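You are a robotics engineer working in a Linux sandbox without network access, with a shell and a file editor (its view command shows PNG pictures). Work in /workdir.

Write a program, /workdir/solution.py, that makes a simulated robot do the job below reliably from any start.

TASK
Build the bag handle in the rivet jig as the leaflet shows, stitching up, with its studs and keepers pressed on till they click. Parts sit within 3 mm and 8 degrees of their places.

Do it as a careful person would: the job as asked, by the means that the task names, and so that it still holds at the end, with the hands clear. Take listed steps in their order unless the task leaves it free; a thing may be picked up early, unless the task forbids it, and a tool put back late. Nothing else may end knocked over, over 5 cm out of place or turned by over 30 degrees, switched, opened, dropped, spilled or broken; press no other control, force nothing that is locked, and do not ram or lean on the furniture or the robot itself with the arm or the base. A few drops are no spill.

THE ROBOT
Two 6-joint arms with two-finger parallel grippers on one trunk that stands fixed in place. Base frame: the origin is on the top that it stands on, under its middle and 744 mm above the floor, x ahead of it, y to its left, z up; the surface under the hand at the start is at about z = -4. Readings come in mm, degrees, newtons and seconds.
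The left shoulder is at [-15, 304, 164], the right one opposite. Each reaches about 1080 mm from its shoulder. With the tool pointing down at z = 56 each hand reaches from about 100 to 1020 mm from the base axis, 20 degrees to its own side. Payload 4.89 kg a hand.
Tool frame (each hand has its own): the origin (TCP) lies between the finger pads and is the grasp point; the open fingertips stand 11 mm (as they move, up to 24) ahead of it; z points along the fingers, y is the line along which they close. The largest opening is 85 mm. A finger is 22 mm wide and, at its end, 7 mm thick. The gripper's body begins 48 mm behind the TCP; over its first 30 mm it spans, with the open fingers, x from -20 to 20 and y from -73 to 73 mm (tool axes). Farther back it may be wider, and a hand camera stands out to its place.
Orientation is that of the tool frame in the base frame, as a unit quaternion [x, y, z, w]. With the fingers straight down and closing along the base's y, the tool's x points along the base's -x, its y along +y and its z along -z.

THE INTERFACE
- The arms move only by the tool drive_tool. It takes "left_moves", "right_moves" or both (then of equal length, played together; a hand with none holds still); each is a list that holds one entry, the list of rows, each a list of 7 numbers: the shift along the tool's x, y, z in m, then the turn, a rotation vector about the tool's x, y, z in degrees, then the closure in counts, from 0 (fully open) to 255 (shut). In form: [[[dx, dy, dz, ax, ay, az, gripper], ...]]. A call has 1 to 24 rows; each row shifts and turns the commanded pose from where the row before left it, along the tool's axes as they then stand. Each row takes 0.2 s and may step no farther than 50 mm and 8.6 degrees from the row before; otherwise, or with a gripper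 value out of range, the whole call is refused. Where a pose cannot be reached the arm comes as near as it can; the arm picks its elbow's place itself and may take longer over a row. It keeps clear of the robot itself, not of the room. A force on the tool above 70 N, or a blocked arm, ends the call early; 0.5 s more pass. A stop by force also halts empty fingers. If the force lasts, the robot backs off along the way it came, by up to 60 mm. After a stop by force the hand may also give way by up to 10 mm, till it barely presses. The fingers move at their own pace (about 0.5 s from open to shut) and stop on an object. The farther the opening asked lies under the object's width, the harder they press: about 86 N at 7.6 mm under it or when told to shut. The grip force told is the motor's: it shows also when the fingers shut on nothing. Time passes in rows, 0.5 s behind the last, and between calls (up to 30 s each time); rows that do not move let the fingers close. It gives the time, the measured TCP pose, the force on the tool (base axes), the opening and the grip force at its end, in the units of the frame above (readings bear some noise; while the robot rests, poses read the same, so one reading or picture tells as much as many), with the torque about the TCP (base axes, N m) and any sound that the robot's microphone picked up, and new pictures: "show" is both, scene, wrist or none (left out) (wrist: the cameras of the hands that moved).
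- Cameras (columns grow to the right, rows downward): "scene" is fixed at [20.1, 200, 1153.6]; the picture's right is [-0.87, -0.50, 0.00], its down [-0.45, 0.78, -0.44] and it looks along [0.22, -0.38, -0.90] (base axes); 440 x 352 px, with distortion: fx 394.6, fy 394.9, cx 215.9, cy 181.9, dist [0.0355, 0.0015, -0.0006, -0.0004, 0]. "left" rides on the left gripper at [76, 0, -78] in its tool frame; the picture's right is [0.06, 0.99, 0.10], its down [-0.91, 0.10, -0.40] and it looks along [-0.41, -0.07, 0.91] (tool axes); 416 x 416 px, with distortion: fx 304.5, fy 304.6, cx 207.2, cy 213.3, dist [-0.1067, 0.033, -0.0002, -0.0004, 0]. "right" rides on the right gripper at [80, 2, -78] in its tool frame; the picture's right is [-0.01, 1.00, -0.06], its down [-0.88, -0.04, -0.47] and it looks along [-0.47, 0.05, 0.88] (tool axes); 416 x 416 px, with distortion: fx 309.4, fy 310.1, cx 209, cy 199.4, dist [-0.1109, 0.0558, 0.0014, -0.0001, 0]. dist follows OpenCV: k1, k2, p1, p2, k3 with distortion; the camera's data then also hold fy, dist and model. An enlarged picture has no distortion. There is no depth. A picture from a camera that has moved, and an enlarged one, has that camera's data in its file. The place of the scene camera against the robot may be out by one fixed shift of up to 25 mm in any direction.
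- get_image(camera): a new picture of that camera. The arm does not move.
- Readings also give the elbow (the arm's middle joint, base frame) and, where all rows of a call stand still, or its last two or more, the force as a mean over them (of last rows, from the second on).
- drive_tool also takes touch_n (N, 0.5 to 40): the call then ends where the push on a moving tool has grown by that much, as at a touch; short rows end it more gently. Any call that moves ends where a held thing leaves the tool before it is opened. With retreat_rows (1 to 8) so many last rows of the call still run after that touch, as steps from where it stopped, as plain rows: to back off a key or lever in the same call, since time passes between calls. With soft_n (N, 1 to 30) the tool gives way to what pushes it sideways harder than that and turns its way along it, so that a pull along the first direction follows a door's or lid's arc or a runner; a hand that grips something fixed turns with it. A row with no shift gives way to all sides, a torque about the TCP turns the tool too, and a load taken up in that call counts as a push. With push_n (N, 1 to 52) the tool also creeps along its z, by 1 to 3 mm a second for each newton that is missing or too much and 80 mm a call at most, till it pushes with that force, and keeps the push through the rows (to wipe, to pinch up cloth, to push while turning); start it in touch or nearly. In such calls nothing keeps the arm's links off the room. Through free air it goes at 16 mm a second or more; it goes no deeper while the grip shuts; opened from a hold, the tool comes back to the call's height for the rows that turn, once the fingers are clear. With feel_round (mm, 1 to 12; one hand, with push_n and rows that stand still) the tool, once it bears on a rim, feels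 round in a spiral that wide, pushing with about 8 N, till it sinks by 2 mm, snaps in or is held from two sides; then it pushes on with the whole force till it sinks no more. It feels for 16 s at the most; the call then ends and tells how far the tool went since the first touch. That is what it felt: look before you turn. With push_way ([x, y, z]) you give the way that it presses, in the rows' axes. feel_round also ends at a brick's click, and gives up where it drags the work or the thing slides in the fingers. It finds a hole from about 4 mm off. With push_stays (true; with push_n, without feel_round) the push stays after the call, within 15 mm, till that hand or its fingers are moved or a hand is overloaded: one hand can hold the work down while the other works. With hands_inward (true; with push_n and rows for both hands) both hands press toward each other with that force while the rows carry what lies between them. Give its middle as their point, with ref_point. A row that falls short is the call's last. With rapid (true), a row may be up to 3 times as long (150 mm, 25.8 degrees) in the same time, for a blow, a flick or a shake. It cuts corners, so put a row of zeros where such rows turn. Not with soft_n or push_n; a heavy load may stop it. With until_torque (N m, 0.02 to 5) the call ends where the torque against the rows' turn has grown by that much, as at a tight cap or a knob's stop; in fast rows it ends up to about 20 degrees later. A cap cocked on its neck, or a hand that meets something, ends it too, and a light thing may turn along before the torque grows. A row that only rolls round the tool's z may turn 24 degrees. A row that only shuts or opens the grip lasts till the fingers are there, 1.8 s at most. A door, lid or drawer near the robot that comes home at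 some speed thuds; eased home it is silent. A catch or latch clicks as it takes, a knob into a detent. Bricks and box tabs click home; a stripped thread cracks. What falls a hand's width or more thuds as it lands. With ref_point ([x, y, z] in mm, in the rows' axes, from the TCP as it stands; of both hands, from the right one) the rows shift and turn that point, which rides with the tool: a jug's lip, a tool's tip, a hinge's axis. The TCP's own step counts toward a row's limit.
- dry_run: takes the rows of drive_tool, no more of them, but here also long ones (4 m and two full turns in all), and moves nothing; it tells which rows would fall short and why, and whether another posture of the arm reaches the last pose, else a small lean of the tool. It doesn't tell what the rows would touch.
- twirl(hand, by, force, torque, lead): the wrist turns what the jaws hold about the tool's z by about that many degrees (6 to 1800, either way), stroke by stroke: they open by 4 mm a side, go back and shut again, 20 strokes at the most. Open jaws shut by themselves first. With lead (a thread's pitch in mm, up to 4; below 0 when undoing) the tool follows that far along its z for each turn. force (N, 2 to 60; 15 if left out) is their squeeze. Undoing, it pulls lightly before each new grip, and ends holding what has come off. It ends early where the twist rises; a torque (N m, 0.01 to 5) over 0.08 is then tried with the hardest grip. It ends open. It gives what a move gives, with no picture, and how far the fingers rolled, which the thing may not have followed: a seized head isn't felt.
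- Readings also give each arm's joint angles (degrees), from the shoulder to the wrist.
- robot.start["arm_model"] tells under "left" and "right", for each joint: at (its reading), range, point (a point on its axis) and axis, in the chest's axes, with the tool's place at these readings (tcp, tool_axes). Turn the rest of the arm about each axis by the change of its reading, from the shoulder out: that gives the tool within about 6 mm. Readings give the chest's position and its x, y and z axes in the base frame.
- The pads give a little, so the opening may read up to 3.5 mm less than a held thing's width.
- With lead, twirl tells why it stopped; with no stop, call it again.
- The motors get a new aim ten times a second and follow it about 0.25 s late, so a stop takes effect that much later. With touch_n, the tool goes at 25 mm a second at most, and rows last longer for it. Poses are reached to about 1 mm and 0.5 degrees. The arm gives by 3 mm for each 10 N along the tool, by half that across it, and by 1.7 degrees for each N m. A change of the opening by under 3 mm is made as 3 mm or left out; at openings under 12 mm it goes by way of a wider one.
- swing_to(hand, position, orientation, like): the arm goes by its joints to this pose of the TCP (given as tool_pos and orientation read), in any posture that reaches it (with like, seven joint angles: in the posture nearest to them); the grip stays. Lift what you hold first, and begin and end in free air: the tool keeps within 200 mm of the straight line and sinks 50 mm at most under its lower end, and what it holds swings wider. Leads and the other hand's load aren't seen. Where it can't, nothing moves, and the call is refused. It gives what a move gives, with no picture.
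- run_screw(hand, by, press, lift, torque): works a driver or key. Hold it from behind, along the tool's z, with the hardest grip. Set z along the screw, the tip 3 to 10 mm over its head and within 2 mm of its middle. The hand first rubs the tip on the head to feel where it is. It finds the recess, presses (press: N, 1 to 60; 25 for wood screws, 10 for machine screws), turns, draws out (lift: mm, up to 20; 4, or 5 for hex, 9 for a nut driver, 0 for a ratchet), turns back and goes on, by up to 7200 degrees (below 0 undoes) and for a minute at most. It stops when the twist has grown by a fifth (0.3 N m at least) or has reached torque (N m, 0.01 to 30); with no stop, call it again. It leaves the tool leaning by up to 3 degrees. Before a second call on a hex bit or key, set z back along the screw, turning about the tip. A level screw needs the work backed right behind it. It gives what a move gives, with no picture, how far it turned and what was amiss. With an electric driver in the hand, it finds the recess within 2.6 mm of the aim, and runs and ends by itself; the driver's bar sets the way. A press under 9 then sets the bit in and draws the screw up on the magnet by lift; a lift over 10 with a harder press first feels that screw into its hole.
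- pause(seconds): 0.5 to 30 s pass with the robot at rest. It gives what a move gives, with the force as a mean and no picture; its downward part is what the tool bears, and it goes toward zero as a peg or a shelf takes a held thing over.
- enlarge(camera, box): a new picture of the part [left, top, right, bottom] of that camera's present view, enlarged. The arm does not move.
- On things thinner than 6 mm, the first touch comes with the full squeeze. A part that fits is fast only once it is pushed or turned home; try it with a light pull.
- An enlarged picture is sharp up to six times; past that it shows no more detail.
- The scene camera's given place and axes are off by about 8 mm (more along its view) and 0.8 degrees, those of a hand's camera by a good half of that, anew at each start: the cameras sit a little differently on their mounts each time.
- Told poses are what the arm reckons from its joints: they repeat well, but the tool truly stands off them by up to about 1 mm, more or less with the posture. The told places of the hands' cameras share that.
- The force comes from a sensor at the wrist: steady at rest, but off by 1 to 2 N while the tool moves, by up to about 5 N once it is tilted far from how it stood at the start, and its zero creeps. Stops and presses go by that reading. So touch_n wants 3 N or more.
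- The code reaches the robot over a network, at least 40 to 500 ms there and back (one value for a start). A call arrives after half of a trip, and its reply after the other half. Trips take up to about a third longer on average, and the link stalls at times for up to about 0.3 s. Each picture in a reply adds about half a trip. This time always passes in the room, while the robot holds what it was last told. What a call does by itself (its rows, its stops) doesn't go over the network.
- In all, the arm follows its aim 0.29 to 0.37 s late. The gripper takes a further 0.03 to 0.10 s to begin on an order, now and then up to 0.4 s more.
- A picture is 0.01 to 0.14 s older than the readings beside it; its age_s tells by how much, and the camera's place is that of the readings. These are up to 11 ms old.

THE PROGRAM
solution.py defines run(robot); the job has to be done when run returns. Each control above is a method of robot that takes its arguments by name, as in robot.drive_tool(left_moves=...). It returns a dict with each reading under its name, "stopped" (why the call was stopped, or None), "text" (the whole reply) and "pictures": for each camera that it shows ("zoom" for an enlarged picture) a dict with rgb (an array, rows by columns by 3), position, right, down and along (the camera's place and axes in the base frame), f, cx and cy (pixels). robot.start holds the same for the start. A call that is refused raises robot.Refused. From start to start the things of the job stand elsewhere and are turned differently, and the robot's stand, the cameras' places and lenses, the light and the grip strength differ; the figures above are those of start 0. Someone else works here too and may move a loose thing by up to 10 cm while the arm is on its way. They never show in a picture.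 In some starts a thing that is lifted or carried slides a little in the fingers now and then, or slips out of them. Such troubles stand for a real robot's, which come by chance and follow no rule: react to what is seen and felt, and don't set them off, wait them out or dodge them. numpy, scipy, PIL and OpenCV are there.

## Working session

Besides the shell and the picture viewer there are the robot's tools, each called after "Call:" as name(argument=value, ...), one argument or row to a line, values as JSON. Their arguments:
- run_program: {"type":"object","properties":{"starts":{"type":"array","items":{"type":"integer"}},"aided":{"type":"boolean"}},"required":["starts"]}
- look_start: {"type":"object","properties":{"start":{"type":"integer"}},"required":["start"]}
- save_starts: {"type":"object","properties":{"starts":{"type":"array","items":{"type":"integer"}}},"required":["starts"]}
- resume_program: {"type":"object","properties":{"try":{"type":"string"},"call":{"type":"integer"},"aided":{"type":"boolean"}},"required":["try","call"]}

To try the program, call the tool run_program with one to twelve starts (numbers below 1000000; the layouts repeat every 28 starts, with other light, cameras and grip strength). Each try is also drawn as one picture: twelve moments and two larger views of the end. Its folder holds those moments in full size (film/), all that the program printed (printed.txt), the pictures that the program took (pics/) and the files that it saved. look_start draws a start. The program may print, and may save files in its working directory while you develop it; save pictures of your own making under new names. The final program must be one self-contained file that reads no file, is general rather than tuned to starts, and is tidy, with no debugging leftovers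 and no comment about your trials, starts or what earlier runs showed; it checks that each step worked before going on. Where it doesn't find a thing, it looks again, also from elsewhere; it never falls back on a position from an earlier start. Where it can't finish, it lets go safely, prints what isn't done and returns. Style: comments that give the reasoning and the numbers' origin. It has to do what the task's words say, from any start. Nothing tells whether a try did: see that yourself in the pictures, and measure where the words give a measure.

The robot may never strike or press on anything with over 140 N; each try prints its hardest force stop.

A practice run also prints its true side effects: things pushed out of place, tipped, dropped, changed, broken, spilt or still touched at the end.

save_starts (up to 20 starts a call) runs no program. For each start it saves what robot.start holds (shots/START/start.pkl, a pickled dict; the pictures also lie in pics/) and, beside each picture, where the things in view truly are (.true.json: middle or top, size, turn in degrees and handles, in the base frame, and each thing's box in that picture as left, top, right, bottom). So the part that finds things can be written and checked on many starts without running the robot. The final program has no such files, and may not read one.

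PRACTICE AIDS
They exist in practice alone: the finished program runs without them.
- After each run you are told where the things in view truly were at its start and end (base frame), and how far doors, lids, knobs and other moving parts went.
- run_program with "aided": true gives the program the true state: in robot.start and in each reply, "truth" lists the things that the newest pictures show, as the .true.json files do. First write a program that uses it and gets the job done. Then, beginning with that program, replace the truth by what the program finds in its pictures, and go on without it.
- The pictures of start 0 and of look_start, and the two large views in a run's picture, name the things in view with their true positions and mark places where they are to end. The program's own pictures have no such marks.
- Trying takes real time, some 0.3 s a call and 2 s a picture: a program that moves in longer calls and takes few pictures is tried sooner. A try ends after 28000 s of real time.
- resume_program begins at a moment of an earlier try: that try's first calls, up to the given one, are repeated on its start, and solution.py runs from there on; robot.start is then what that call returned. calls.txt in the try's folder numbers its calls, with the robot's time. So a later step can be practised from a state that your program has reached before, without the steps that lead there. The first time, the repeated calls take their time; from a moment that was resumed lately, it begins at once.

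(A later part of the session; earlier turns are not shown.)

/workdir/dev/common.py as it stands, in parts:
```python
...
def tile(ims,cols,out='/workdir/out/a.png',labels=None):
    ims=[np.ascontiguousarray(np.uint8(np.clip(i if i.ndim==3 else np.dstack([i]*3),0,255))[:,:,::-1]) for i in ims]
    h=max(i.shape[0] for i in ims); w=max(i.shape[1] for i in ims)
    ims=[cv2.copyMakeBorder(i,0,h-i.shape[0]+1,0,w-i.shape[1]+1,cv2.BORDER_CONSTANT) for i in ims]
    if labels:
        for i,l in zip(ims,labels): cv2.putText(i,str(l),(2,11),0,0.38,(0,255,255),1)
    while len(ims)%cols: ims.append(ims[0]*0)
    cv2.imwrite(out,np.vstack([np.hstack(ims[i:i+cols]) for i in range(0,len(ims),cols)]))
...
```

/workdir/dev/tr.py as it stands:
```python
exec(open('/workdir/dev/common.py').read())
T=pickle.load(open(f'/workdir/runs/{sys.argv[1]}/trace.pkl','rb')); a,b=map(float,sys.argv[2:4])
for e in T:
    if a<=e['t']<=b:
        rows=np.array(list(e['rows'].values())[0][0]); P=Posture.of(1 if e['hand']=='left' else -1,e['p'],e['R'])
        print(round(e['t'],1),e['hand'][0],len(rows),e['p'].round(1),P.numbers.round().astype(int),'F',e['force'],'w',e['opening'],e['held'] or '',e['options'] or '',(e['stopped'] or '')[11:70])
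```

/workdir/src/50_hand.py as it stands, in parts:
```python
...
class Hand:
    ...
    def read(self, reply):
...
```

View /workdir/out/a.png

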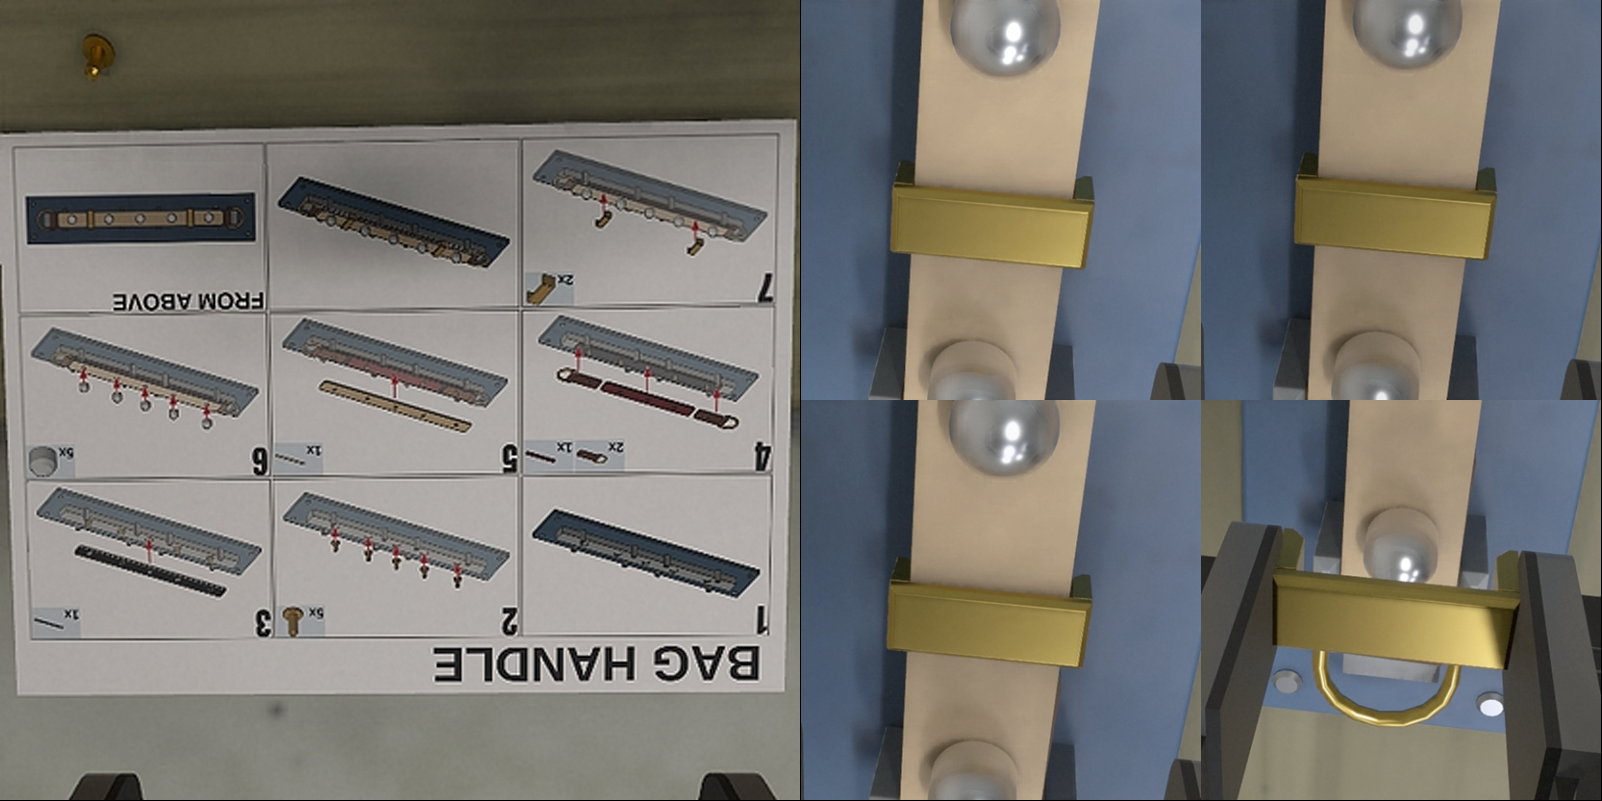

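```bash
cd /workdir && python3 dev/tr.py 021_start2 944 956; grep -nE " 94[4-9]| 95[0-3]" runs/021_start2/calls.txt | cut -c1-150 | tail -8; grep -E "^calib" runs/021_start2/notes.txt; grep -E "^check.*beige" runs/021_start2/notes.txt
```

```text
945.8 r 3 [310.7 171.7  84.1] [-55 625 326   1  90 -31] F [ 1.2 -0.5 -0.3] w 34.3 keeper  
948.2 r 5 [311.3 171.8  65.6] [-55 624 308   1  89 -31] F [ 1.2  0.  -0.2] w 34.3 keeper {'touch_n': 8} 
951.0 r 10 [311.5 171.   54.7] [-55 620 297   2  89 -31] F [ 1.5 -0.1  1.1] w 34.3 keeper {'touch_n': 5} row 10 (right hand): the force on the tool changed by as mu
953.0 r 5 [311.8 171.5  54.1] [-55 620 296   2  89 -31] F [-0.8 -2.8 15.6] w 33.9 keeper {'push_n': 12} 
955.2 r 1 [311.7 171.5  53.1] [-55 621 295   2  89 -31] F [ 1.6 -0.2 -0.1] w 42.5   
507:507 944.3 s dry_run
508:508 945.8 s drive_tool
509:509 946.1 s enlarge
510:510 948.2 s drive_tool
511:511 951.0 s drive_tool
512:512 953.0 s drive_tool
calib left 9 26 [ 6.04 -1.61 -8.92  0.1  -0.54  0.08] [304.7   78.7   23.49  86.02   1.07] 1.07 miss 0.11 0.34 r 6.99
calib right 9 27 [ 3.63 -0.38 -0.66 -0.28  0.19 -0.06] [304.36  78.74  23.43  85.99   1.07] 1.07 miss 0.14 0.34 r 6.99
check 71 beige [-0.43 -0.24  0.3 ] turn 0.16 0.15 trust 0.95
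```

```bash
cd /workdir && cat > solution.py <<'EOF'
import numpy as np
from scipy.spatial.transform import Rotation
np.set_printoptions(precision=1,suppress=True)
def run(robot):
    r=[robot.start]
    P=lambda: np.array(r[0]['right_tool_pos']); Rm=lambda: Rotation.from_quat(r[0]['right_orientation']).as_matrix()
    g=255*(1-(31.2*1.069-4)/85)
    def go(p,n,rest=0,**o):
        rows=[[*map(float,Rm().T@(p-P())/1000/n),0,0,0,g]]*n+[[0,0,0,0,0,0,g]]*rest
        r[0]=robot.drive_tool(right_moves=[rows],**o)
        if 'heard' in r[0]: print('heard',r[0]['heard'])
    p0=np.array([311.06,171.17,52.46]); a=np.array([np.cos(np.radians(86)),np.sin(np.radians(86)),0]); b=np.cross([0,0,1],a); up=np.array([0,0,1.])
    for d in (-6,-5,-4,-3,-2,-1,0,1,2,3,4,0,-1,1):
        go(P()+up*8,2); go(p0+a*d+up*7,2,1)
        go(p0+a*d-up*1.5,6,touch_n=4); q=P()-p0
        r[0]=robot.drive_tool(right_moves=[[[0,0,0,0,0,0,g]]*4],push_n=8); w=P()-p0
        print(d,np.array([q@a,q@b,q[2]]),np.array([w@a,w@b,w[2]]),r[0]['right_contact_force'],r[0].get('heard',''))
EOF
```

```text
(no output)
```

Call:
resume_program(
  try="021_start2",
  call=510,
)

```text
start 2: the program ran to its end; ended at 1044 s after 56 calls; force stops 0; side effects: bh keeper1 is still touched; picture: runs/022_start2/film.png
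truly, at the start (base frame, mm): stitched black top strip middle [464.0, 376.0, 20.0], turned -174.0 degrees; red core strip middle [467.0, 432.0, 20.0], turned 1.0 degrees; beige lining strip middle [462.0, 313.0, 20.0], turned 177.0 degrees; brown ring tab middle [249.0, -215.0, 19.0], turned -93.0 degrees; brown ring tab middle [314.0, -210.0, 19.0], turned -99.0 degrees; brass rivet post middle [159.0, -118.0, 10.0], turned -139.0 degrees; brass rivet post middle [516.0, -146.0, 10.0], turned 62.0 degrees; brass rivet post middle [240.0, -8.0, 10.0], turned -135.0 degrees; brass rivet post middle [216.0, 43.0, 10.0], turned -1.0 degrees; brass keeper middle [359.0, -263.0, 6.0], turned 83.0 degrees; silver dome stud middle [464.0, 117.0, 6.0], turned 97.0 degrees; silver dome stud middle [385.0, -37.0, 6.0], turned -23.0 degrees; silver dome stud middle [425.0, 51.0, 6.0], turned 13.0 degrees; silver dome stud middle [383.0, -228.0, 6.0], turned 171.0 degrees; leaflet middle [654.0, -23.0, 125.0], turned -95.0 degrees; leather rest middle [462.0, 375.0, 9.0], turned -94.0 degrees
truly, at the end (base frame, mm): stitched black top strip middle [305.0, 79.0, 25.0], turned 86.0 degrees; red core strip middle [305.0, 79.0, 29.0], turned -94.0 degrees; beige lining strip middle [305.0, 79.0, 32.0], turned -94.0 degrees; brown ring tab middle [295.0, -71.0, 29.0], turned -94.0 degrees; brown ring tab middle [316.0, 228.0, 29.0], turned 86.0 degrees; brass keeper middle [299.0, -15.0, 31.0], turned 86.0 degrees; brass keeper middle [312.0, 175.0, 32.0], turned 86.0 degrees; silver dome stud middle [313.0, 207.0, 42.0], turned -129.0 degrees; silver dome stud middle [301.0, 20.0, 42.0], turned 83.0 degrees; silver dome stud middle [305.0, 79.0, 42.0], turned -42.0 degrees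; silver dome stud middle [296.0, -49.0, 42.0], turned -67.0 degrees; silver dome stud middle [309.0, 138.0, 42.0], turned -163.0 degrees; leather rest middle [462.0, 375.0, 9.0], turned -94.0 degrees; tab rest middle [283.0, -202.0, 8.0], turned -99.0 degrees; leaflet middle [654.0, -23.0, 125.0], turned -95.0 degrees
-6 [-5.4 -0.4  0.5] [-5.1 -0.4  0.5] [-0.1, -1.8, 7.0] 
-5 [-5.2 -0.2  0.8] [-5.  -0.2  0.8] [0.5, -1.5, 7.2] 
-4 [-3.8 -0.3  2.1] [-3.  -0.7  1.8] [1.0, 0.2, 7.1] 
-3 [-2.7 -0.1  2. ] [-2.4  0.1  1.9] [1.8, -0.2, 6.8] 
-2 [-2.2  0.1  2. ] [-1.5 -0.3  1.9] [0.1, -1.8, 6.9] 
-1 [-0.2 -0.4  2.2] [-0.  -0.5  2. ] [0.0, -1.8, 7.0] 
0 [0.2 0.6 2.2] [0.3 0.3 2. ] [0.6, 0.0, 6.5] 
1 [0.8 0.1 2.2] [0.9 0.  2. ] [0.6, -1.9, 7.2] 
2 [ 2.7 -1.   2. ] [ 3.2 -0.7  1.8] [1.6, -0.2, 6.9] 
3 [2.7 0.4 0.5] [3.  0.3 0.4] [1.0, -0.9, 7.2] 
4 [ 4.6 -0.6  0.8] [ 4.8 -0.7  0.7] [0.5, -1.3, 7.4] 
0 [-0.1 -0.7  2.1] [ 0.2 -0.4  1.9] [1.6, -1.2, 8.7] 
-1 [-0.5 -0.4  2.1] [-0.8 -0.2  1.9] [2.0, 1.3, 7.0] 
1 [ 1.5 -0.7  2.1] [ 2.  -0.8  1.9] [-0.3, -0.8, 9.6]
```

```bash
cd /workdir && echo == 12; sed -n '/^hover/,$p' runs/021_start12/notes.txt | grep -vE "^   >>.*touch$|^view" | cut -c1-135 | head -64; echo == 26; grep -A14 -m1 MISHAP runs/021_start26/notes.txt | cut -c1-150; grep -B3 -A2 -iE "force (on|above)|travel off|70" runs/021_start26/notes.txt | grep -E ">>|travel" | grep -v touch | cut -c1-250
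```

```text
== 12
hover post 1.0 [ 368.53 -156.76   -5.83] left 0 5.8 4 (140, 0) t 226.0
inspect 33 post [ 367.21 -156.51   -5.94] [-1.33  0.24 -0.1 ] yaw 0.0 slant 0.0 trust 0.97 0.97
  grip [-0.37  0.38 -0.31] w 0.16 91.8 [ 0.2 -0.4  0.5] [ 3.3   0.06 33.05]
held 34 [ 3.14 -0.02 33.15] [-0.16 -0.06  0.1 ] [ 0.04 -1.47  0.  ] trust 0.88 0.88 w 5.7
held 35 [ 3.3   0.14 33.24] [0.16 0.17 0.08] [ 0.01 -0.23  0.  ] trust 0.92 0.92 w 5.7
PLACE post [-0.13  0.48  3.07] [0.3 0.3 0.8]
   >> 264.8 the left tool went since the first touch: [-1.5, 1.1, -2.2] | stopped in row 1 (left hand): it sank and bears again, or is 
  felt [-1.63  1.38  0.87] [ 0.4 -0.1  1.5]
check 36 post [ 0.15 -0.13  0.17] turn 3.47 3.47 trust 0.76
hover post 0.99 [ 197.91 -212.98   -5.83] right 0 5.8 4 (280, 0) t 281.4
inspect 37 post [ 195.35 -211.37   -5.86] [-2.55  1.61 -0.03] yaw 0.0 slant 0.0 trust 0.96 0.96
  grip [ 0.    0.24 -0.58] w 0.16 93.2 [-0.7  1.   0. ] [ 4.06 -0.21 32.77]
held 38 [ 4.63 -0.25 32.88] [ 0.57 -0.24  0.11] [ 0.01 -0.82  0.  ] trust 0.91 0.91 w 5.7
held 39 [ 4.27 -0.19 32.79] [-0.37  0.06 -0.08] [-0.01 -0.02 -0.  ] trust 0.98 0.98 w 5.7
   >> 297.3 stopped in row 5 (right hand): the held thing left the tool
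MISHAP the post is not in the fingers [ 283.4 -143.7   58.3] 297.3
hover post 0.99 [ 431.13 -394.38   -5.83] right 0 5.8 4 (120, 0) t 309.8
inspect 41 post [ 429.99 -396.72   -5.86] [-1.14 -2.34 -0.02] yaw 0.0 slant 0.0 trust 0.93 0.93
  grip [-0.22  0.08  0.41] w 0.16 92.2 [-0.2  0.5  0.5] [ 3.57  0.04 33.78]
   >> 320.7 stopped in row 3 (right hand): the held thing left the tool
MISHAP the post is not in the fingers [ 433.3 -398.    93.9] 320.7
hover post 0.99 [ 620.08 -339.56   -5.83] right 0 5.8 4 (180, 0) t 334.2
inspect 43 post [ 619.21 -342.23   -5.84] [-0.87 -2.67 -0.01] yaw 0.0 slant 0.0 trust 0.92 0.92
  grip [-0.39 -0.35  0.4 ] w 0.16 93.5 [0.  0.8 0.2] [ 3.32 -0.27 33.76]
   >> 344.9 stopped in row 3 (right hand): the held thing left the tool
MISHAP the post is not in the fingers [ 620.4 -338.8   93.8] 344.9
hover post 0.96 [434.2   66.41  -5.83] left 0 5.8 4 (160, 0) t 356.4
inspect 45 post [431.52  67.9   -5.9 ] [-2.67  1.49 -0.07] yaw -0.0 slant 0.0 trust 0.95 0.95
  grip [ 0.12  0.27 -0.24] w 0.16 92.0 [ 0.3 -0.2  0.3] [ 3.89 -0.26 33.12]
held 46 [ 4.3  -0.13 33.98] [ 0.41 -0.14  0.86] [ 0.02 -2.93  0.  ] trust 0.75 0.93 w 5.7
held 47 [ 4.22  0.46 34.  ] [-0.08  0.59  0.02] [0.03 0.54 0.  ] trust 0.95 0.95 w 5.7
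PLACE post [-0.3 -0.1  3.2] [-0.4  0.4  0.5]
   >> 388.7 the left tool went since the first touch: [0.6, 1.3, -2.7] | stopped in row 1 (left hand): it sank and bears again, or is h
  felt [0.6 0.9 0.6] [-1.4 -0.6  1.1]
check 48 post [ 0.06 -0.24 -0.01] turn 2.07 2.07 trust 0.88
hover post 0.73 [ 637.7  -324.37   -5.83] right 0 5.8 4 (300, 0) t 397.6
inspect 49 post [ 631.85 -330.97    0.58] [-5.86 -6.59  6.42] yaw -90.37 slant 103.57 trust 0.34 0.9
hover post 0.9 [ 631.85 -330.97    0.58] right 17 5.8 0 (0, 0) t 401.4
inspect 50 post [ 631.58 -330.89    0.5 ] [-0.27  0.08 -0.08] yaw -0.16 slant 103.57 trust 0.93 0.93
  grip [-0.47  0.4   0.56] w 0.16 93.4 [-1.2  1.5 -0.2] [16.17 -0.52 18.3 ]
set down post [ 362.78 -164.16    0.43] 104.03 tilt 0 72 427.9
hover post 0.64 [ 388.66 -404.01   -5.83] right 0 5.8 4 (100, 0) t 434.6
inspect 51 post [ 378.82 -404.8     0.5 ] [-9.83 -0.79  6.33] yaw 99.12 slant 103.47 trust 0.39 0.95
hover post 0.95 [ 378.82 -404.8     0.5 ] right 12 5.8 0 (0, -52) t 439.1
inspect 52 post [ 380.54 -404.4     0.46] [ 1.72  0.39 -0.03] yaw -0.0 slant 103.47 trust 0.83 0.83
  grip [ 0.54 -0.42 -0.1 ] w -5.54 75.3 [-0.1  1.4  0.8] [ 2.77  0.31 31.05]
MISHAP the fingers did not close on the post as planned [ 406.2 -400.8   17.8] 446.4
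hover post 0.6 [ 278.36 -144.85   12.32] right 0 5.8 4 (280, 0) t 463.1
inspect 54 post [ 278.12 -144.54   12.29] [-0.24  0.31 -0.03] yaw -0.0 slant 0.0 trust 0.85 0.85
hover post 0.6 [ 429.99 -396.72   -5.83] right 0 5.8 4 (100, 0) t 468.6
inspect 55 post [ 441.97 -398.06   -5.83] [11.98 -1.34  0.  ] yaw -0.0 slant 0.0 trust 0.01 0.01
hover post 0.6 [ 619.21 -342.23   -5.83] right 0 5.8 4 (100, 0) t 472.6
inspect 56 post [ 627.61 -340.82   -5.83] [8.39 1.41 0.  ] yaw 0.0 slant 0.0 trust 0.01 0.01
hover post 0.6 [ 362.78 -164.16    0.76] right 12 5.8 0 (0, -52) t 478.9
inspect 57 post [ 363.93 -162.62    0.69] [ 1.15  1.54 -0.07] yaw 0.19 slant 104.0 trust 0.83 0.83
  grip [ 0.33  0.34 -1.08] w 0.16 92.8 [ 2.  -0.8  1. ] [ 3.17  0.07 30.41]
   >> 489.3 stopped in row 3 (right hand): the held thing left the tool
MISHAP the post is not in the fingers [ 387.5 -122.3   75.2] 489.3
hover post 0.95 [ 247.21 -159.03   -5.83] right 0 5.8 4 (240, 0) t 501.7
inspect 59 post [ 245.04 -165.47    6.32] [-2.17 -6.43 12.16] yaw -92.17 slant 103.97 trust 0.35 0.95
hover post 0.95 [ 245.04 -165.47    6.32] left 17 5.8 0 (180, -40) t 517.5
inspect 60 post [ 244.3  -165.4     6.29] [-0.74  0.06 -0.03] yaw 0.38 slant 103.97 trust 0.89 0.89
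  bumped [-2.17 -2.17  3.71] [ 0.6 -2.6  3.3]
MISHAP something lies in the way of the post [ 247.  -163.    28.7] 523.5
== 26
MISHAP the post is not in the fingers [129.9  26.3  91.5] 332.3
view 50 right [200.69 -21.84 322.9 ] 346 t 340.2
hover post 0.67 [ 44.87 -60.91  -0.93] right 0 5.8 4 (0, 16) t 347.1
inspect 51 post [ 39.36 -67.46   5.6 ] [-5.5  -6.55  6.52] yaw -94.94 slant 103.8 trust 0.36 0.9
  no way right [ 97.96 -30.96  56.75] dry run
  no way left [ 97.96 -30.96  57.34] dry run
hover post 0.9 [ 39.36 -67.46   5.6 ] right 10 19.5 0 (90, 24) t 358.3
inspect 52 post [ 39.56 -67.72   5.53] [ 0.2  -0.26 -0.07] yaw -0.14 slant 103.8 trust 0.77 0.77
  grip [-0.24  0.57  0.74] w -3.98 2.7 [1.1 0.  5.5] [ 5.21  9.94 20.47]
MISHAP the fingers did not close on the post as planned [ 49.8 -65.6  26.4] 363.9
view 53 right [ 122.45 -137.33  293.81] 338 t 373.6
hover post 0.66 [ 47.76 -58.13  -0.93] right 0 5.8 4 (180, -32) t 377.5
inspect 54 post [ 42.   -64.38   5.71] [-5.77 -6.25  6.64] yaw -93.48 slant 105.21 trust 0.22 0.91
  no way right [ 94.64 -17.83  55.38] dry run
  no way left [ 94.64 -17.83  55.98] dry run
   >> 453.6 stopped in row 1 (right hand): the force on the tool passed its limit at 70 N (the readings are from after the stop)
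```

```bash
cd /workdir && python3 dev/tr.py 021_start12 286 347 | cut -c1-150; grep -E " (31[5-9]|320)\.[0-9] s" runs/021_start12/calls.txt; grep -hE "^  grip" runs/019_*/notes.txt runs/02[01]_*/notes.txt | awk '{for(i=1;i<=NF;i++) if($i=="w") print int($(i+2)/10)*10}' | sort -n | uniq -c | tr '\n' ';'; echo; for f in runs/019_* runs/02[01]_*; do echo -n "$f: "; grep -B6 -E "left the tool" $f/notes.txt | grep -E "^  grip|left the tool" | awk '/grip/{for(i=1;i<=NF;i++) if($i=="w") printf "%s N ", $(i+2)} /left the/{printf "t=%s; ", $2}'; grep -E "^MISHAP.*not in the fingers" $f/notes.txt | awk '{printf "%s ", $3}'; echo; done
```

```text
286.8 r 4 [ 198.8 -209.1   26.8] [-25 214 269   0  90  -6] F [-0.4  0.8  0.1] w 17.7  {'touch_n': 6} 
288.3 r 1 [ 198.8 -209.1   26.9] [-25 214 269   0  90  -6] F [-0.7  1.   0. ] w 5.7   
290.1 r 3 [ 198.6 -209.3   35.1] [-25 214 277   0  90  -6] F [-2.1  1.5 -1. ] w 5.7 post  
291.7 r 3 [ 198.6 -209.8   95.2] [-24 212 337   0  90  -6] F [-0.2  0.9 -0.5] w 5.7 post  
294.9 r 6 [ 283.1 -144.2   80.8] [-29 331 323  -1  90  24] F [-0.3  0.8 -0.5] w 5.7 post  
297.3 r 7 [ 283.4 -143.7   58.3] [-29 332 300  -1  90  24] F [-0.4  1.3  0.1] w 0.0 post {'touch_n': 8} row 5 (right hand): the held thing left the to
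298.7 r 1 [ 283.4 -143.7   58. ] [-29 332 300  -1  90  24] F [-0.4  1.4  0.4] w 8.1   
300.6 r 4 [ 283.7 -143.8   82.2] [-29 332 324  -1  90  24] F [-0.2  0.7 -0.1] w 8.1   
304.6 r 12 [ 350.6 -108.5  331. ] [-26 454 565 -14  85  20] F [-0.4  1.2  0.4] w 85.3   
309.8 r 12 [ 436.5 -395.6   83.4] [ 17 352 325   0  90   4] F [-0.3  1.5  0.3] w 34.3   
313.6 r 9 [ 433.6 -398.    45.2] [ 17 349 287   0  90   4] F [-0.4  0.6  0.4] w 17.7  {'touch_n': 8} 
315.5 r 4 [ 433.4 -398.1   27.8] [ 18 351 270   0  90   4] F [0.2 0.9 0.1] w 17.7  {'touch_n': 6} 
317.2 r 1 [ 433.5 -398.1   27.9] [ 18 351 270   0  90   4] F [-0.2  0.5  0.5] w 5.7   
318.8 r 3 [ 433.6 -398.1   36.2] [ 18 351 278   0  90   4] F [-1.   1.1 -0.1] w 5.7 post  
320.7 r 3 [ 433.3 -398.    93.9] [ 18 350 336   0  90   4] F [-0.1  0.8 -0.2] w 0.0 post  row 3 (right hand): the held thing left the tool; the comma
322.2 r 1 [ 433.4 -398.    93.8] [ 18 350 336   0  90   4] F [-0.2  0.7 -0.5] w 8.1   
324.1 r 4 [ 433.1 -398.1  118.1] [ 18 349 360   0  90   4] F [ 0.   1.4 -0.5] w 8.1   
328.9 r 16 [ 517.  -351.2  330.9] [ -1 478 561  -5 107 -74] F [ 1.2 -0.6 -0.3] w 85.3   
334.2 r 12 [ 622.1 -335.9   82.6] [  5 552 325   0  90 -72] F [-0.8  0.4  0.5] w 34.3   
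338.0 r 9 [ 621.2 -339.    45.8] [  6 550 288   0  90 -72] F [-0.1  1.5  0.1] w 17.7  {'touch_n': 8} 
339.9 r 4 [ 620.4 -338.9   27.8] [  5 551 270   0  90 -72] F [-0.2  0.9  0. ] w 17.7  {'touch_n': 6} 
341.6 r 1 [ 620.4 -338.9   27.9] [  5 551 270   0  90 -72] F [0.  0.8 0.2] w 5.7   
343.3 r 3 [ 621.1 -339.    36.1] [  5 552 278   0  90 -72] F [ 0.   0.8 -0.3] w 5.7 post  
344.9 r 3 [ 620.4 -338.8   93.8] [  6 551 336   0  90 -72] F [-0.7  0.6 -0.1] w 0.0 post  row 3 (right hand): the held thing left the tool; the comma
346.4 r 1 [ 620.4 -338.8   94. ] [  6 551 336   0  90 -72] F [-0.4  0.9 -0.1] w 8.1   
162 315.5 s drive_tool
163 317.2 s drive_tool
164 318.8 s drive_tool
165 320.7 s drive_tool
     10 0;     75 10;     82 20;     78 30;     27 40;      2 50;     16 60;     15 70;     10 80;     23 90;
runs/019_start0: 14.8 N t=436.1; stud 
runs/019_start2: 
runs/019_start3: 19.4 N t=477.8; tab 
runs/019_start4: 17.9 N t=649.3; stud 
runs/019_start5: 
runs/019_start6: post 
runs/019_start7: 
runs/019_start8: 28.2 N t=329.2; beige 
runs/020_start4: 
runs/020_start8: 37.4 N t=771.3; keeper 
runs/021_start10: 
runs/021_start11: 
runs/021_start12: 93.2 N t=297.3; 92.2 N t=320.7; 93.5 N t=344.9; 92.8 N t=489.3; t=572.2; 92.0 N t=642.8; post post post post post 
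runs/021_start13: 
runs/021_start16: 
runs/021_start2: 
runs/021_start26: 62.5 N t=332.3; t=393.5; t=424.6; post 
runs/021_start27: 
runs/021_start3: 48.2 N t=337.9; t=502.6; post beige 
runs/021_start5: 
runs/021_start6: 
runs/021_start7: 
```

```bash
cd /workdir && cat > solution.py <<'EOF'
import numpy as np
from scipy.spatial.transform import Rotation
np.set_printoptions(precision=1,suppress=True)
def run(robot):
    r=[robot.start]; g=[0]
    P=lambda: np.array(r[0]['right_tool_pos']); Rm=lambda: Rotation.from_quat(r[0]['right_orientation']).as_matrix()
    def go(p,n,rest=0,w=None,**o):
        if w is not None: g[0]=255*(1-w/85)
        rows=[[*map(float,Rm().T@(p-P())/1000/max(n,1)),0,0,0,g[0]]]*n+[[0,0,0,0,0,0,g[0]]]*rest
        r[0]=robot.drive_tool(right_moves=[rows],**o)
        return r[0]['right_width'],r[0]['right_grip_force']
    p0=P(); up=np.array([0,0,1.])
    for pinch in (2,2,2.5,2.5,3,3,4,4,4):
        a=go(P(),0,1,w=5.54-pinch); b=go(P()+8*up,3); c=go(p0+67*up,3); robot.enlarge(camera='right',box=[140,210,240,310]); d=go(p0+10*up,4); e=go(p0,3,1)
        print(pinch,a,b,c,d,e)
        if e[0]<4.5: break
        go(P(),0,1,w=17.5)
EOF
```

```text
(no output)
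```

Call:
resume_program(
  try="021_start12",
  call=162,
)

```text
start 12: the program ran to its end; ended at 325 s after 6 calls; force stops 0; side effects: none; picture: runs/023_start12/film.png
truly, at the start (base frame, mm): beige lining strip middle [212.0, 215.0, 12.0], turned 30.0 degrees; red core strip middle [134.0, 301.0, 12.0], turned -148.0 degrees; stitched black top strip middle [168.0, 259.0, 12.0], turned 31.0 degrees; brown ring tab middle [276.0, -442.0, 11.0], turned -107.0 degrees; brown ring tab middle [335.0, -427.0, 11.0], turned -75.0 degrees; brass rivet post middle [618.0, -341.0, 1.0], turned -107.0 degrees; brass rivet post middle [432.0, 68.0, 1.0], turned 92.0 degrees; brass rivet post middle [430.0, -396.0, 1.0], turned 163.0 degrees; brass rivet post middle [368.0, -157.0, 1.0], turned -130.0 degrees; brass rivet post middle [195.0, -211.0, 1.0], turned 15.0 degrees; brass keeper middle [284.0, -537.0, -3.0], turned 76.0 degrees; brass keeper middle [503.0, -315.0, -3.0], turned 21.0 degrees; silver dome stud middle [466.0, -318.0, -2.0], turned 58.0 degrees; silver dome stud middle [154.0, -97.0, -2.0], turned 70.0 degrees; silver dome stud middle [397.0, -545.0, -2.0], turned 9.0 degrees; silver dome stud middle [539.0, -357.0, -2.0], turned 34.0 degrees
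truly, at the end (base frame, mm): beige lining strip middle [212.0, 215.0, 12.0], turned 30.0 degrees; red core strip middle [134.0, 301.0, 12.0], turned -148.0 degrees; stitched black top strip middle [168.0, 259.0, 12.0], turned 31.0 degrees; brown ring tab middle [335.0, -427.0, 11.0], turned -75.0 degrees; brass rivet post middle [618.0, -341.0, 1.0], turned -107.0 degrees; brass rivet post middle [432.0, 68.0, 1.0], turned 92.0 degrees; brass rivet post middle [292.0, -205.0, 19.0], turned -126.0 degrees; brass rivet post middle [250.0, -160.0, 4.0], turned -77.0 degrees; brass keeper middle [503.0, -315.0, -3.0], turned 21.0 degrees; silver dome stud middle [466.0, -318.0, -2.0], turned 58.0 degrees; silver dome stud middle [154.0, -97.0, -2.0], turned 70.0 degrees; silver dome stud middle [539.0, -357.0, -2.0], turned 34.0 degrees; silver dome stud middle [406.0, -431.0, -2.0], turned -30.0 degrees; tab rest middle [305.0, -432.0, 0.0], turned -75.0 degrees; leather rest middle [170.0, 259.0, 1.0], turned -48.0 degrees
2 (5.7, 24.9) (5.7, 25.1) (3.1, 0.1) (3.1, 0.0) (2.9, 0.0)
```

```bash
cd /workdir && sed -i 's/p0=P(); up=np.array(\[0,0,1.\])/up=np.array([0,0,1.]); go(P()-6.8*up,3,1); p0=P()/; s/(2,2,2.5,2.5,3,3,4,4,4)/(3,3,3,4,4,4)/; s/box=\[140,210,240,310\]/box=[160,190,260,290]/' solution.py
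```

```text
(no output)
```

Call:
resume_program(
  try="021_start12",
  call=162,
)

```text
start 12: the program ran to its end; ended at 338 s after 14 calls; force stops 0; side effects: none; picture: runs/024_start12/film.png
truly, at the start (base frame, mm): beige lining strip middle [212.0, 215.0, 12.0], turned 30.0 degrees; red core strip middle [134.0, 301.0, 12.0], turned -148.0 degrees; stitched black top strip middle [168.0, 259.0, 12.0], turned 31.0 degrees; brown ring tab middle [276.0, -442.0, 11.0], turned -107.0 degrees; brown ring tab middle [335.0, -427.0, 11.0], turned -75.0 degrees; brass rivet post middle [618.0, -341.0, 1.0], turned -107.0 degrees; brass rivet post middle [432.0, 68.0, 1.0], turned 92.0 degrees; brass rivet post middle [430.0, -396.0, 1.0], turned 163.0 degrees; brass rivet post middle [368.0, -157.0, 1.0], turned -130.0 degrees; brass rivet post middle [195.0, -211.0, 1.0], turned 15.0 degrees; brass keeper middle [284.0, -537.0, -3.0], turned 76.0 degrees; brass keeper middle [503.0, -315.0, -3.0], turned 21.0 degrees; silver dome stud middle [466.0, -318.0, -2.0], turned 58.0 degrees; silver dome stud middle [154.0, -97.0, -2.0], turned 70.0 degrees; silver dome stud middle [397.0, -545.0, -2.0], turned 9.0 degrees; silver dome stud middle [539.0, -357.0, -2.0], turned 34.0 degrees
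truly, at the end (base frame, mm): beige lining strip middle [212.0, 215.0, 12.0], turned 30.0 degrees; red core strip middle [134.0, 301.0, 12.0], turned -148.0 degrees; stitched black top strip middle [168.0, 259.0, 12.0], turned 31.0 degrees; brown ring tab middle [335.0, -427.0, 11.0], turned -75.0 degrees; brass rivet post middle [618.0, -341.0, 1.0], turned -107.0 degrees; brass rivet post middle [432.0, 68.0, 1.0], turned 92.0 degrees; brass rivet post middle [461.0, -332.0, 1.0], turned 176.0 degrees; brass rivet post middle [292.0, -205.0, 19.0], turned -126.0 degrees; brass rivet post middle [250.0, -160.0, 4.0], turned -77.0 degrees; brass keeper middle [503.0, -315.0, -3.0], turned 21.0 degrees; silver dome stud middle [467.0, -315.0, -2.0], turned 57.0 degrees; silver dome stud middle [154.0, -97.0, -2.0], turned 70.0 degrees; silver dome stud middle [539.0, -357.0, -2.0], turned 34.0 degrees; silver dome stud middle [406.0, -431.0, -2.0], turned -30.0 degrees; tab rest middle [305.0, -432.0, 0.0], turned -75.0 degrees; leather rest middle [170.0, 259.0, 1.0], turned -48.0 degrees
3 (5.7, 93.0) (5.7, 92.4) (5.7, 92.8) (5.7, 92.9) (5.7, 92.6)
3 (5.7, 92.6) (5.7, 92.9) (1.6, 0.2) (1.6, 0.6) (1.6, 0.1)
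```

```bash
cd /workdir && python3 - <<'EOF'
exec(open('/workdir/dev/common.py').read())
ims=[cv2.resize(cv2.imread(f)[:,:,::-1],(260,260)) for f in sorted(glob.glob('runs/024_start12/pics/*zoom*.png'))]
ims=[255*(i/255.)**.7 for i in ims[-6:]]
print(len(ims)); tile(ims,6)
EOF
```

```text
2
```

View /workdir/out/a.png

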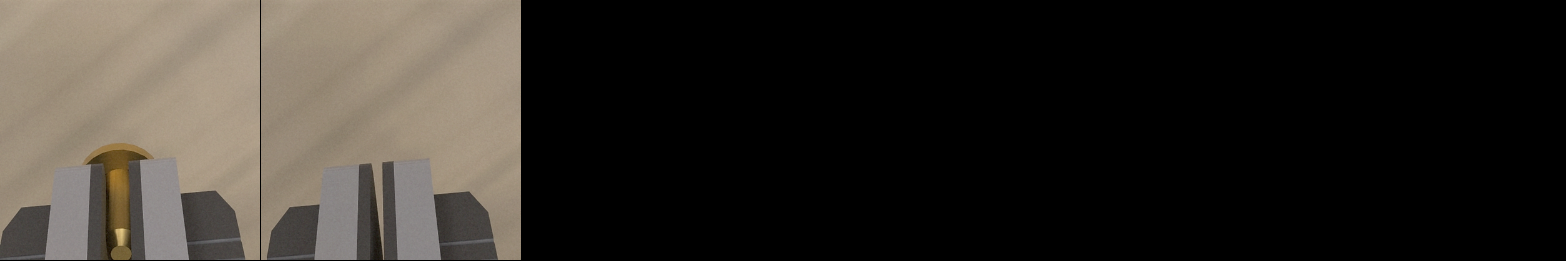

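```bash
cd /workdir && sed -i 's/(3,3,3,4,4,4)/(1.5,)*12/; s/box=\[160,190,260,290\]/box=[160,210,260,310]/; s/if e\[0\]<4.5/if e[0]<4.8/; s/e=go(p0,3,1)/e=go(p0,5,1,touch_n=4)/; s/go(P(),0,1,w=17.5)/go(P(),0,1,w=17.5); go(p0,2,1,touch_n=4)/' solution.py
```

```text
(no output)
```

Call:
resume_program(
  try="021_start12",
  call=162,
)

```text
start 12: the program ran to its end; ended at 469 s after 95 calls; force stops 0; side effects: none; picture: runs/025_start12/film.png
truly, at the start (base frame, mm): beige lining strip middle [212.0, 215.0, 12.0], turned 30.0 degrees; red core strip middle [134.0, 301.0, 12.0], turned -148.0 degrees; stitched black top strip middle [168.0, 259.0, 12.0], turned 31.0 degrees; brown ring tab middle [276.0, -442.0, 11.0], turned -107.0 degrees; brown ring tab middle [335.0, -427.0, 11.0], turned -75.0 degrees; brass rivet post middle [618.0, -341.0, 1.0], turned -107.0 degrees; brass rivet post middle [432.0, 68.0, 1.0], turned 92.0 degrees; brass rivet post middle [430.0, -396.0, 1.0], turned 163.0 degrees; brass rivet post middle [368.0, -157.0, 1.0], turned -130.0 degrees; brass rivet post middle [195.0, -211.0, 1.0], turned 15.0 degrees; brass keeper middle [284.0, -537.0, -3.0], turned 76.0 degrees; brass keeper middle [503.0, -315.0, -3.0], turned 21.0 degrees; silver dome stud middle [466.0, -318.0, -2.0], turned 58.0 degrees; silver dome stud middle [154.0, -97.0, -2.0], turned 70.0 degrees; silver dome stud middle [397.0, -545.0, -2.0], turned 9.0 degrees; silver dome stud middle [539.0, -357.0, -2.0], turned 34.0 degrees
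truly, at the end (base frame, mm): beige lining strip middle [212.0, 215.0, 12.0], turned 30.0 degrees; red core strip middle [134.0, 301.0, 12.0], turned -148.0 degrees; stitched black top strip middle [168.0, 259.0, 12.0], turned 31.0 degrees; brown ring tab middle [335.0, -427.0, 11.0], turned -75.0 degrees; brass rivet post middle [618.0, -341.0, 1.0], turned -107.0 degrees; brass rivet post middle [432.0, 68.0, 1.0], turned 92.0 degrees; brass rivet post middle [420.0, -421.0, -4.0], turned 158.0 degrees; brass rivet post middle [292.0, -205.0, 19.0], turned -126.0 degrees; brass rivet post middle [250.0, -160.0, 4.0], turned -77.0 degrees; brass keeper middle [503.0, -315.0, -3.0], turned 21.0 degrees; silver dome stud middle [466.0, -318.0, -2.0], turned 58.0 degrees; silver dome stud middle [154.0, -97.0, -2.0], turned 70.0 degrees; silver dome stud middle [539.0, -357.0, -2.0], turned 34.0 degrees; silver dome stud middle [406.0, -431.0, -2.0], turned -30.0 degrees; tab rest middle [305.0, -432.0, 0.0], turned -75.0 degrees; leather rest middle [170.0, 259.0, 1.0], turned -48.0 degrees
1.5 (5.7, 24.9) (5.7, 24.3) (5.7, 24.7) (5.7, 24.8) (5.7, 24.5)
1.5 (5.7, 16.5) (5.7, 16.1) (5.7, 17.2) (5.7, 16.7) (5.7, 16.6)
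1.5 (5.7, 18.2) (5.7, 18.6) (5.7, 18.8) (5.7, 19.1) (5.7, 18.7)
1.5 (5.7, 19.0) (5.7, 18.8) (5.7, 18.6) (5.7, 18.8) (5.7, 19.3)
1.5 (5.7, 15.8) (5.7, 15.5) (5.7, 15.6) (5.7, 15.7) (5.7, 15.7)
1.5 (5.7, 17.4) (5.7, 17.3) (5.7, 17.4) (5.7, 17.4) (5.7, 17.2)
1.5 (5.7, 18.3) (5.7, 18.7) (5.7, 18.7) (5.7, 18.5) (5.7, 18.2)
1.5 (5.7, 19.0) (5.7, 18.8) (5.7, 19.1) (5.7, 18.4) (5.7, 18.6)
1.5 (5.7, 17.6) (5.7, 17.6) (5.7, 17.9) (5.7, 17.7) (5.7, 17.3)
1.5 (5.7, 17.5) (5.7, 17.3) (5.7, 17.7) (5.7, 17.4) (5.7, 17.1)
1.5 (5.7, 17.8) (5.7, 17.6) (5.7, 17.5) (5.7, 18.6) (5.7, 17.9)
1.5 (5.7, 19.0) (5.7, 18.5) (3.6, 0.0) (3.6, 0.2) (3.6, 0.0)
```

```bash
cd /workdir && python3 - <<'EOF'
exec(open('/workdir/dev/common.py').read())
ims=[cv2.resize(cv2.imread(f)[:,:,::-1],(200,200)) for f in sorted(glob.glob('runs/025_start12/pics/*zoom*.png'))]
ims=[255*(i/255.)**.7 for i in ims[-12:]]
print(len(ims)); tile(ims,6)
EOF
```

```text
12
```

View /workdir/out/a.png

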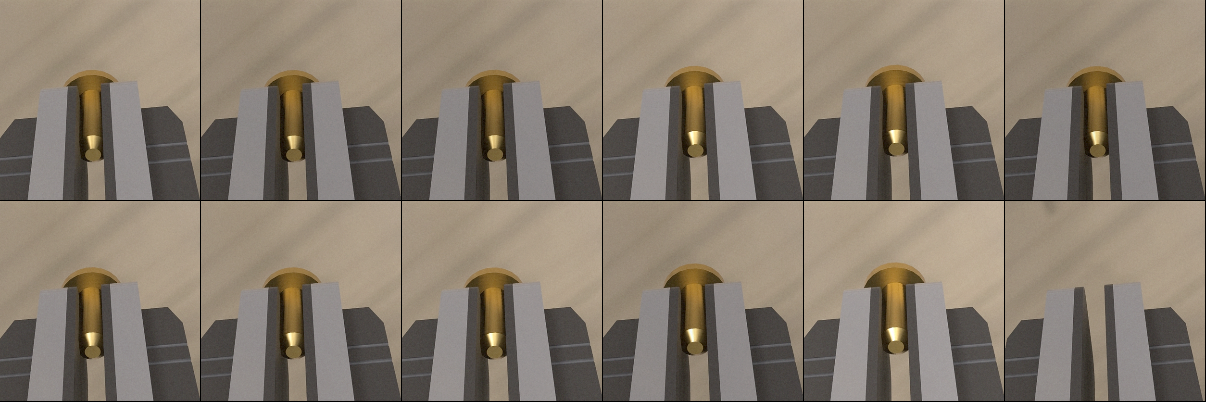

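```bash
cd /workdir && echo == 3; grep -B9 -A40 -m1 "MISHAP the black is not seen" runs/021_start3/notes.txt | grep -vE "^   >>.*touch$|^view" | cut -c1-135 | head -36; echo == 10;  grep -B12 -m2 "MISHAP the post" runs/021_start10/notes.txt | grep -vE "^   >>.*touch$|^view" | cut -c1-135; echo == 13; grep -B3 "MISHAP the fing" runs/021_start13/notes.txt | cut -c1-135
```

```text
== 3
hover black 0.52 [245.44 314.12  16.66] right 0 25 0 (180, 0) t 679.7
inspect 87 black [238.15 311.94  16.7 ] [-7.29 -2.18  0.04] yaw -1.16 slant 0.01 trust 0.91 0.91
  grip [-0.14 -0.34  0.77] w -0.04 19.5 [ 0.4 -0.4  1. ] [ 0.24 -0.17 22.3 ]
held 88 [ 0.8  -0.32 22.46] [ 0.56 -0.33  0.16] [0.01 0.42 0.03] trust 0.94 0.94 w 25.2
held 89 [ 0.04  0.07 22.35] [-0.76  0.39 -0.11] [0.   0.13 0.03] trust 0.91 0.91 w 25.2
PLACE black [ 0.1   0.45 -0.38] [-0.2 -0.8  2.9]
check 90 black [ 0.84  0.39 -0.14] turn 0.31 0.11 trust 0.54
check 91 black [-1.04 -0.18 -0.44] turn 0.84 0.13 trust 0.48
check 92 black [-0.71  0.63  0.26] turn 0.12 0.07 trust 0.55
MISHAP the black is not seen in its seat [294.2 -56.7 112.5] 722.5
hover black 0.6 [294.23 -56.62  27.93] right 0 25 0 (0, 0) t 743.1
inspect 94 black [296.85 -70.73   3.74] [  2.62 -14.1  -24.19] yaw -0.49 slant 5.63 trust 0.48 0.6
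hover black 0.6 [296.85 -70.73   3.74] right 0 25 0 (0, 0) t 746.1
inspect 95 black [297.82 -75.16   3.51] [ 0.97 -4.43 -0.24] yaw 0.01 slant 5.63 trust 0.65 0.65
  bumped [ 0.11  1.36 12.67] [ 1.3 -0.2 -1.3]
MISHAP something lies in the way of the black [297.7 -71.7  37.6] 751.6
hover black 0.6 [297.8  -74.98   3.5 ] right -75 25 0 (180, 0) t 768.2
inspect 97 black [294.   -56.31  29.13] [-3.8  18.68 25.64] yaw 0.34 slant 0.73 trust 0.56 0.81
hover black 0.81 [294.   -56.31  29.13] right 0 25 0 (180, 0) t 771.3
inspect 98 black [291.99 -42.98   5.87] [ -2.02  13.33 -23.27] yaw 0.01 slant 4.86 trust 0.46 0.7
hover black 0.7 [291.99 -42.98   5.87] right 0 25 0 (180, 0) t 774.2
inspect 99 black [290.67 -39.7    5.78] [-1.31  3.28 -0.09] yaw 0.13 slant 4.87 trust 0.65 0.65
  bumped [ 0.25 -0.28  3.07] [-0.2 -0.2  2.2]
MISHAP something lies in the way of the black [291.1 -41.8  30.3] 780.2
hover black 0.6 [290.69 -39.85   5.77] right -75 25 0 (180, 0) t 792.8
inspect 101 black [294.14 -56.85  29.09] [  3.45 -17.    23.32] yaw -0.21 slant 0.63 trust 0.51 0.8
hover black 0.8 [294.14 -56.85  29.09] right 0 25 0 (180, 0) t 796.1
inspect 102 black [294.29 -57.06  31.43] [ 0.15 -0.21  2.34] yaw 0.27 slant 0.68 trust 0.48 0.64
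  grip [-0.34 -0.2  -0.96] w -0.04 20.3 [-0.3 -0.2  0.8] [-0.1  -0.44 20.56]
held 103 [ 0.7   0.21 24.52] [0.8  0.22 3.95] [ 0.01  0.21 -0.01] trust 0.64 0.88 w 25.2
held 104 [-0.28  0.12 24.31] [-0.97 -0.09 -0.2 ] [0.   0.01 0.04] trust 0.94 0.94 w 25.2
PLACE black [ 0.08 -0.01 -0.34] [-1.1 -0.7  4.4]
check 105 black [ 1.23  0.87 -0.35] turn 0.57 0.12 trust 0.46
check 106 black [-0.16  0.44 -0.09] turn 0.39 0.23 trust 0.66
hover stud 0.99 [ 566.63 -309.15   -0.34] right 0 15 0 (60, 0) t 829.9
inspect 107 stud [ 566.73 -309.79   -0.39] [ 0.1  -0.64 -0.05] yaw 0.0 slant 0.0 trust 0.74 0.74
== 10
PLACE post [-0.87  0.09  2.21] [-0.5 -0.4  0. ]
   >> 342.5 the right tool went since the first touch: [0.0, -1.7, -2.0] | stopped in row 1 (right hand): it sank and bears again, or i
  felt [-0.27 -1.61  0.11] [-0.7  0.9  0.4]
  no way right [279.46 112.9   97.6 ] dry run
  no way right [279.46 112.9   97.6 ] dry run
  no way right [279.46 112.9   97.6 ] dry run
  no way right [279.46 112.9   97.6 ] dry run
  no way right [279.46 112.9   97.6 ] dry run
  no way right [279.46 112.9   97.6 ] dry run
  no way right [279.46 112.9   97.6 ] dry run
  no way right [279.46 112.9   97.6 ] dry run
  no way right [279.46 112.9   97.6 ] dry run
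MISHAP the post is not seen in its seat [283.  115.6  69.4] 345.9
--
   >> 415.8 the right tool went since the first touch: [-1.2, -0.9, 0.0]
  felt [ 0.21 -0.11 17.94] [ 1.2 -1.   7.8]
held 44 [ 4.18  0.04 33.07] [0.26 0.24 0.04] [ 0.03 -0.17  0.  ] trust 0.94 0.94 w 5.4
PLACE post [-0.42  0.06 18.02] [-0.6  0.1  0.8]
   >> 438.4 the right tool went since the first touch: [-0.5, -3.1, 0.0]
  felt [-0.72 -3.04 17.92] [1.1 0.7 8. ]
held 45 [ 4.58 -0.37 33.09] [ 0.4  -0.41  0.02] [ 0.06 -0.    0.  ] trust 0.96 0.96 w 5.4
PLACE post [-0.26 -0.29 18.  ] [-0.3 -0.1  0.7]
   >> 461.1 the right tool went since the first touch: [-0.2, 0.9, 0.0]
  felt [-0.36  1.01 17.9 ] [-2.1 -1.4  9.1]
MISHAP the post does not go into its seat [282.3 116.8  78.2] 463.0
== 13
inspect 56 post [  77.35 -324.14   -2.01] [ 0.79 -1.56 -0.1 ] yaw -0.0 slant 0.0 trust 0.85 0.85
   >> 511.0 left hand out of reach, approached as far as the arm can: row 8 (row 8: the arm would meet the robot's body; short by 4.0 m
  grip [ 0.    0.88 -0.02] w -5.47 31.5 [-0.3  0.4 -0.5] [ 4.01  0.04 37.2 ]
MISHAP the fingers did not close on the post as planned [  78.1 -312.7   33.6] 514.5
```

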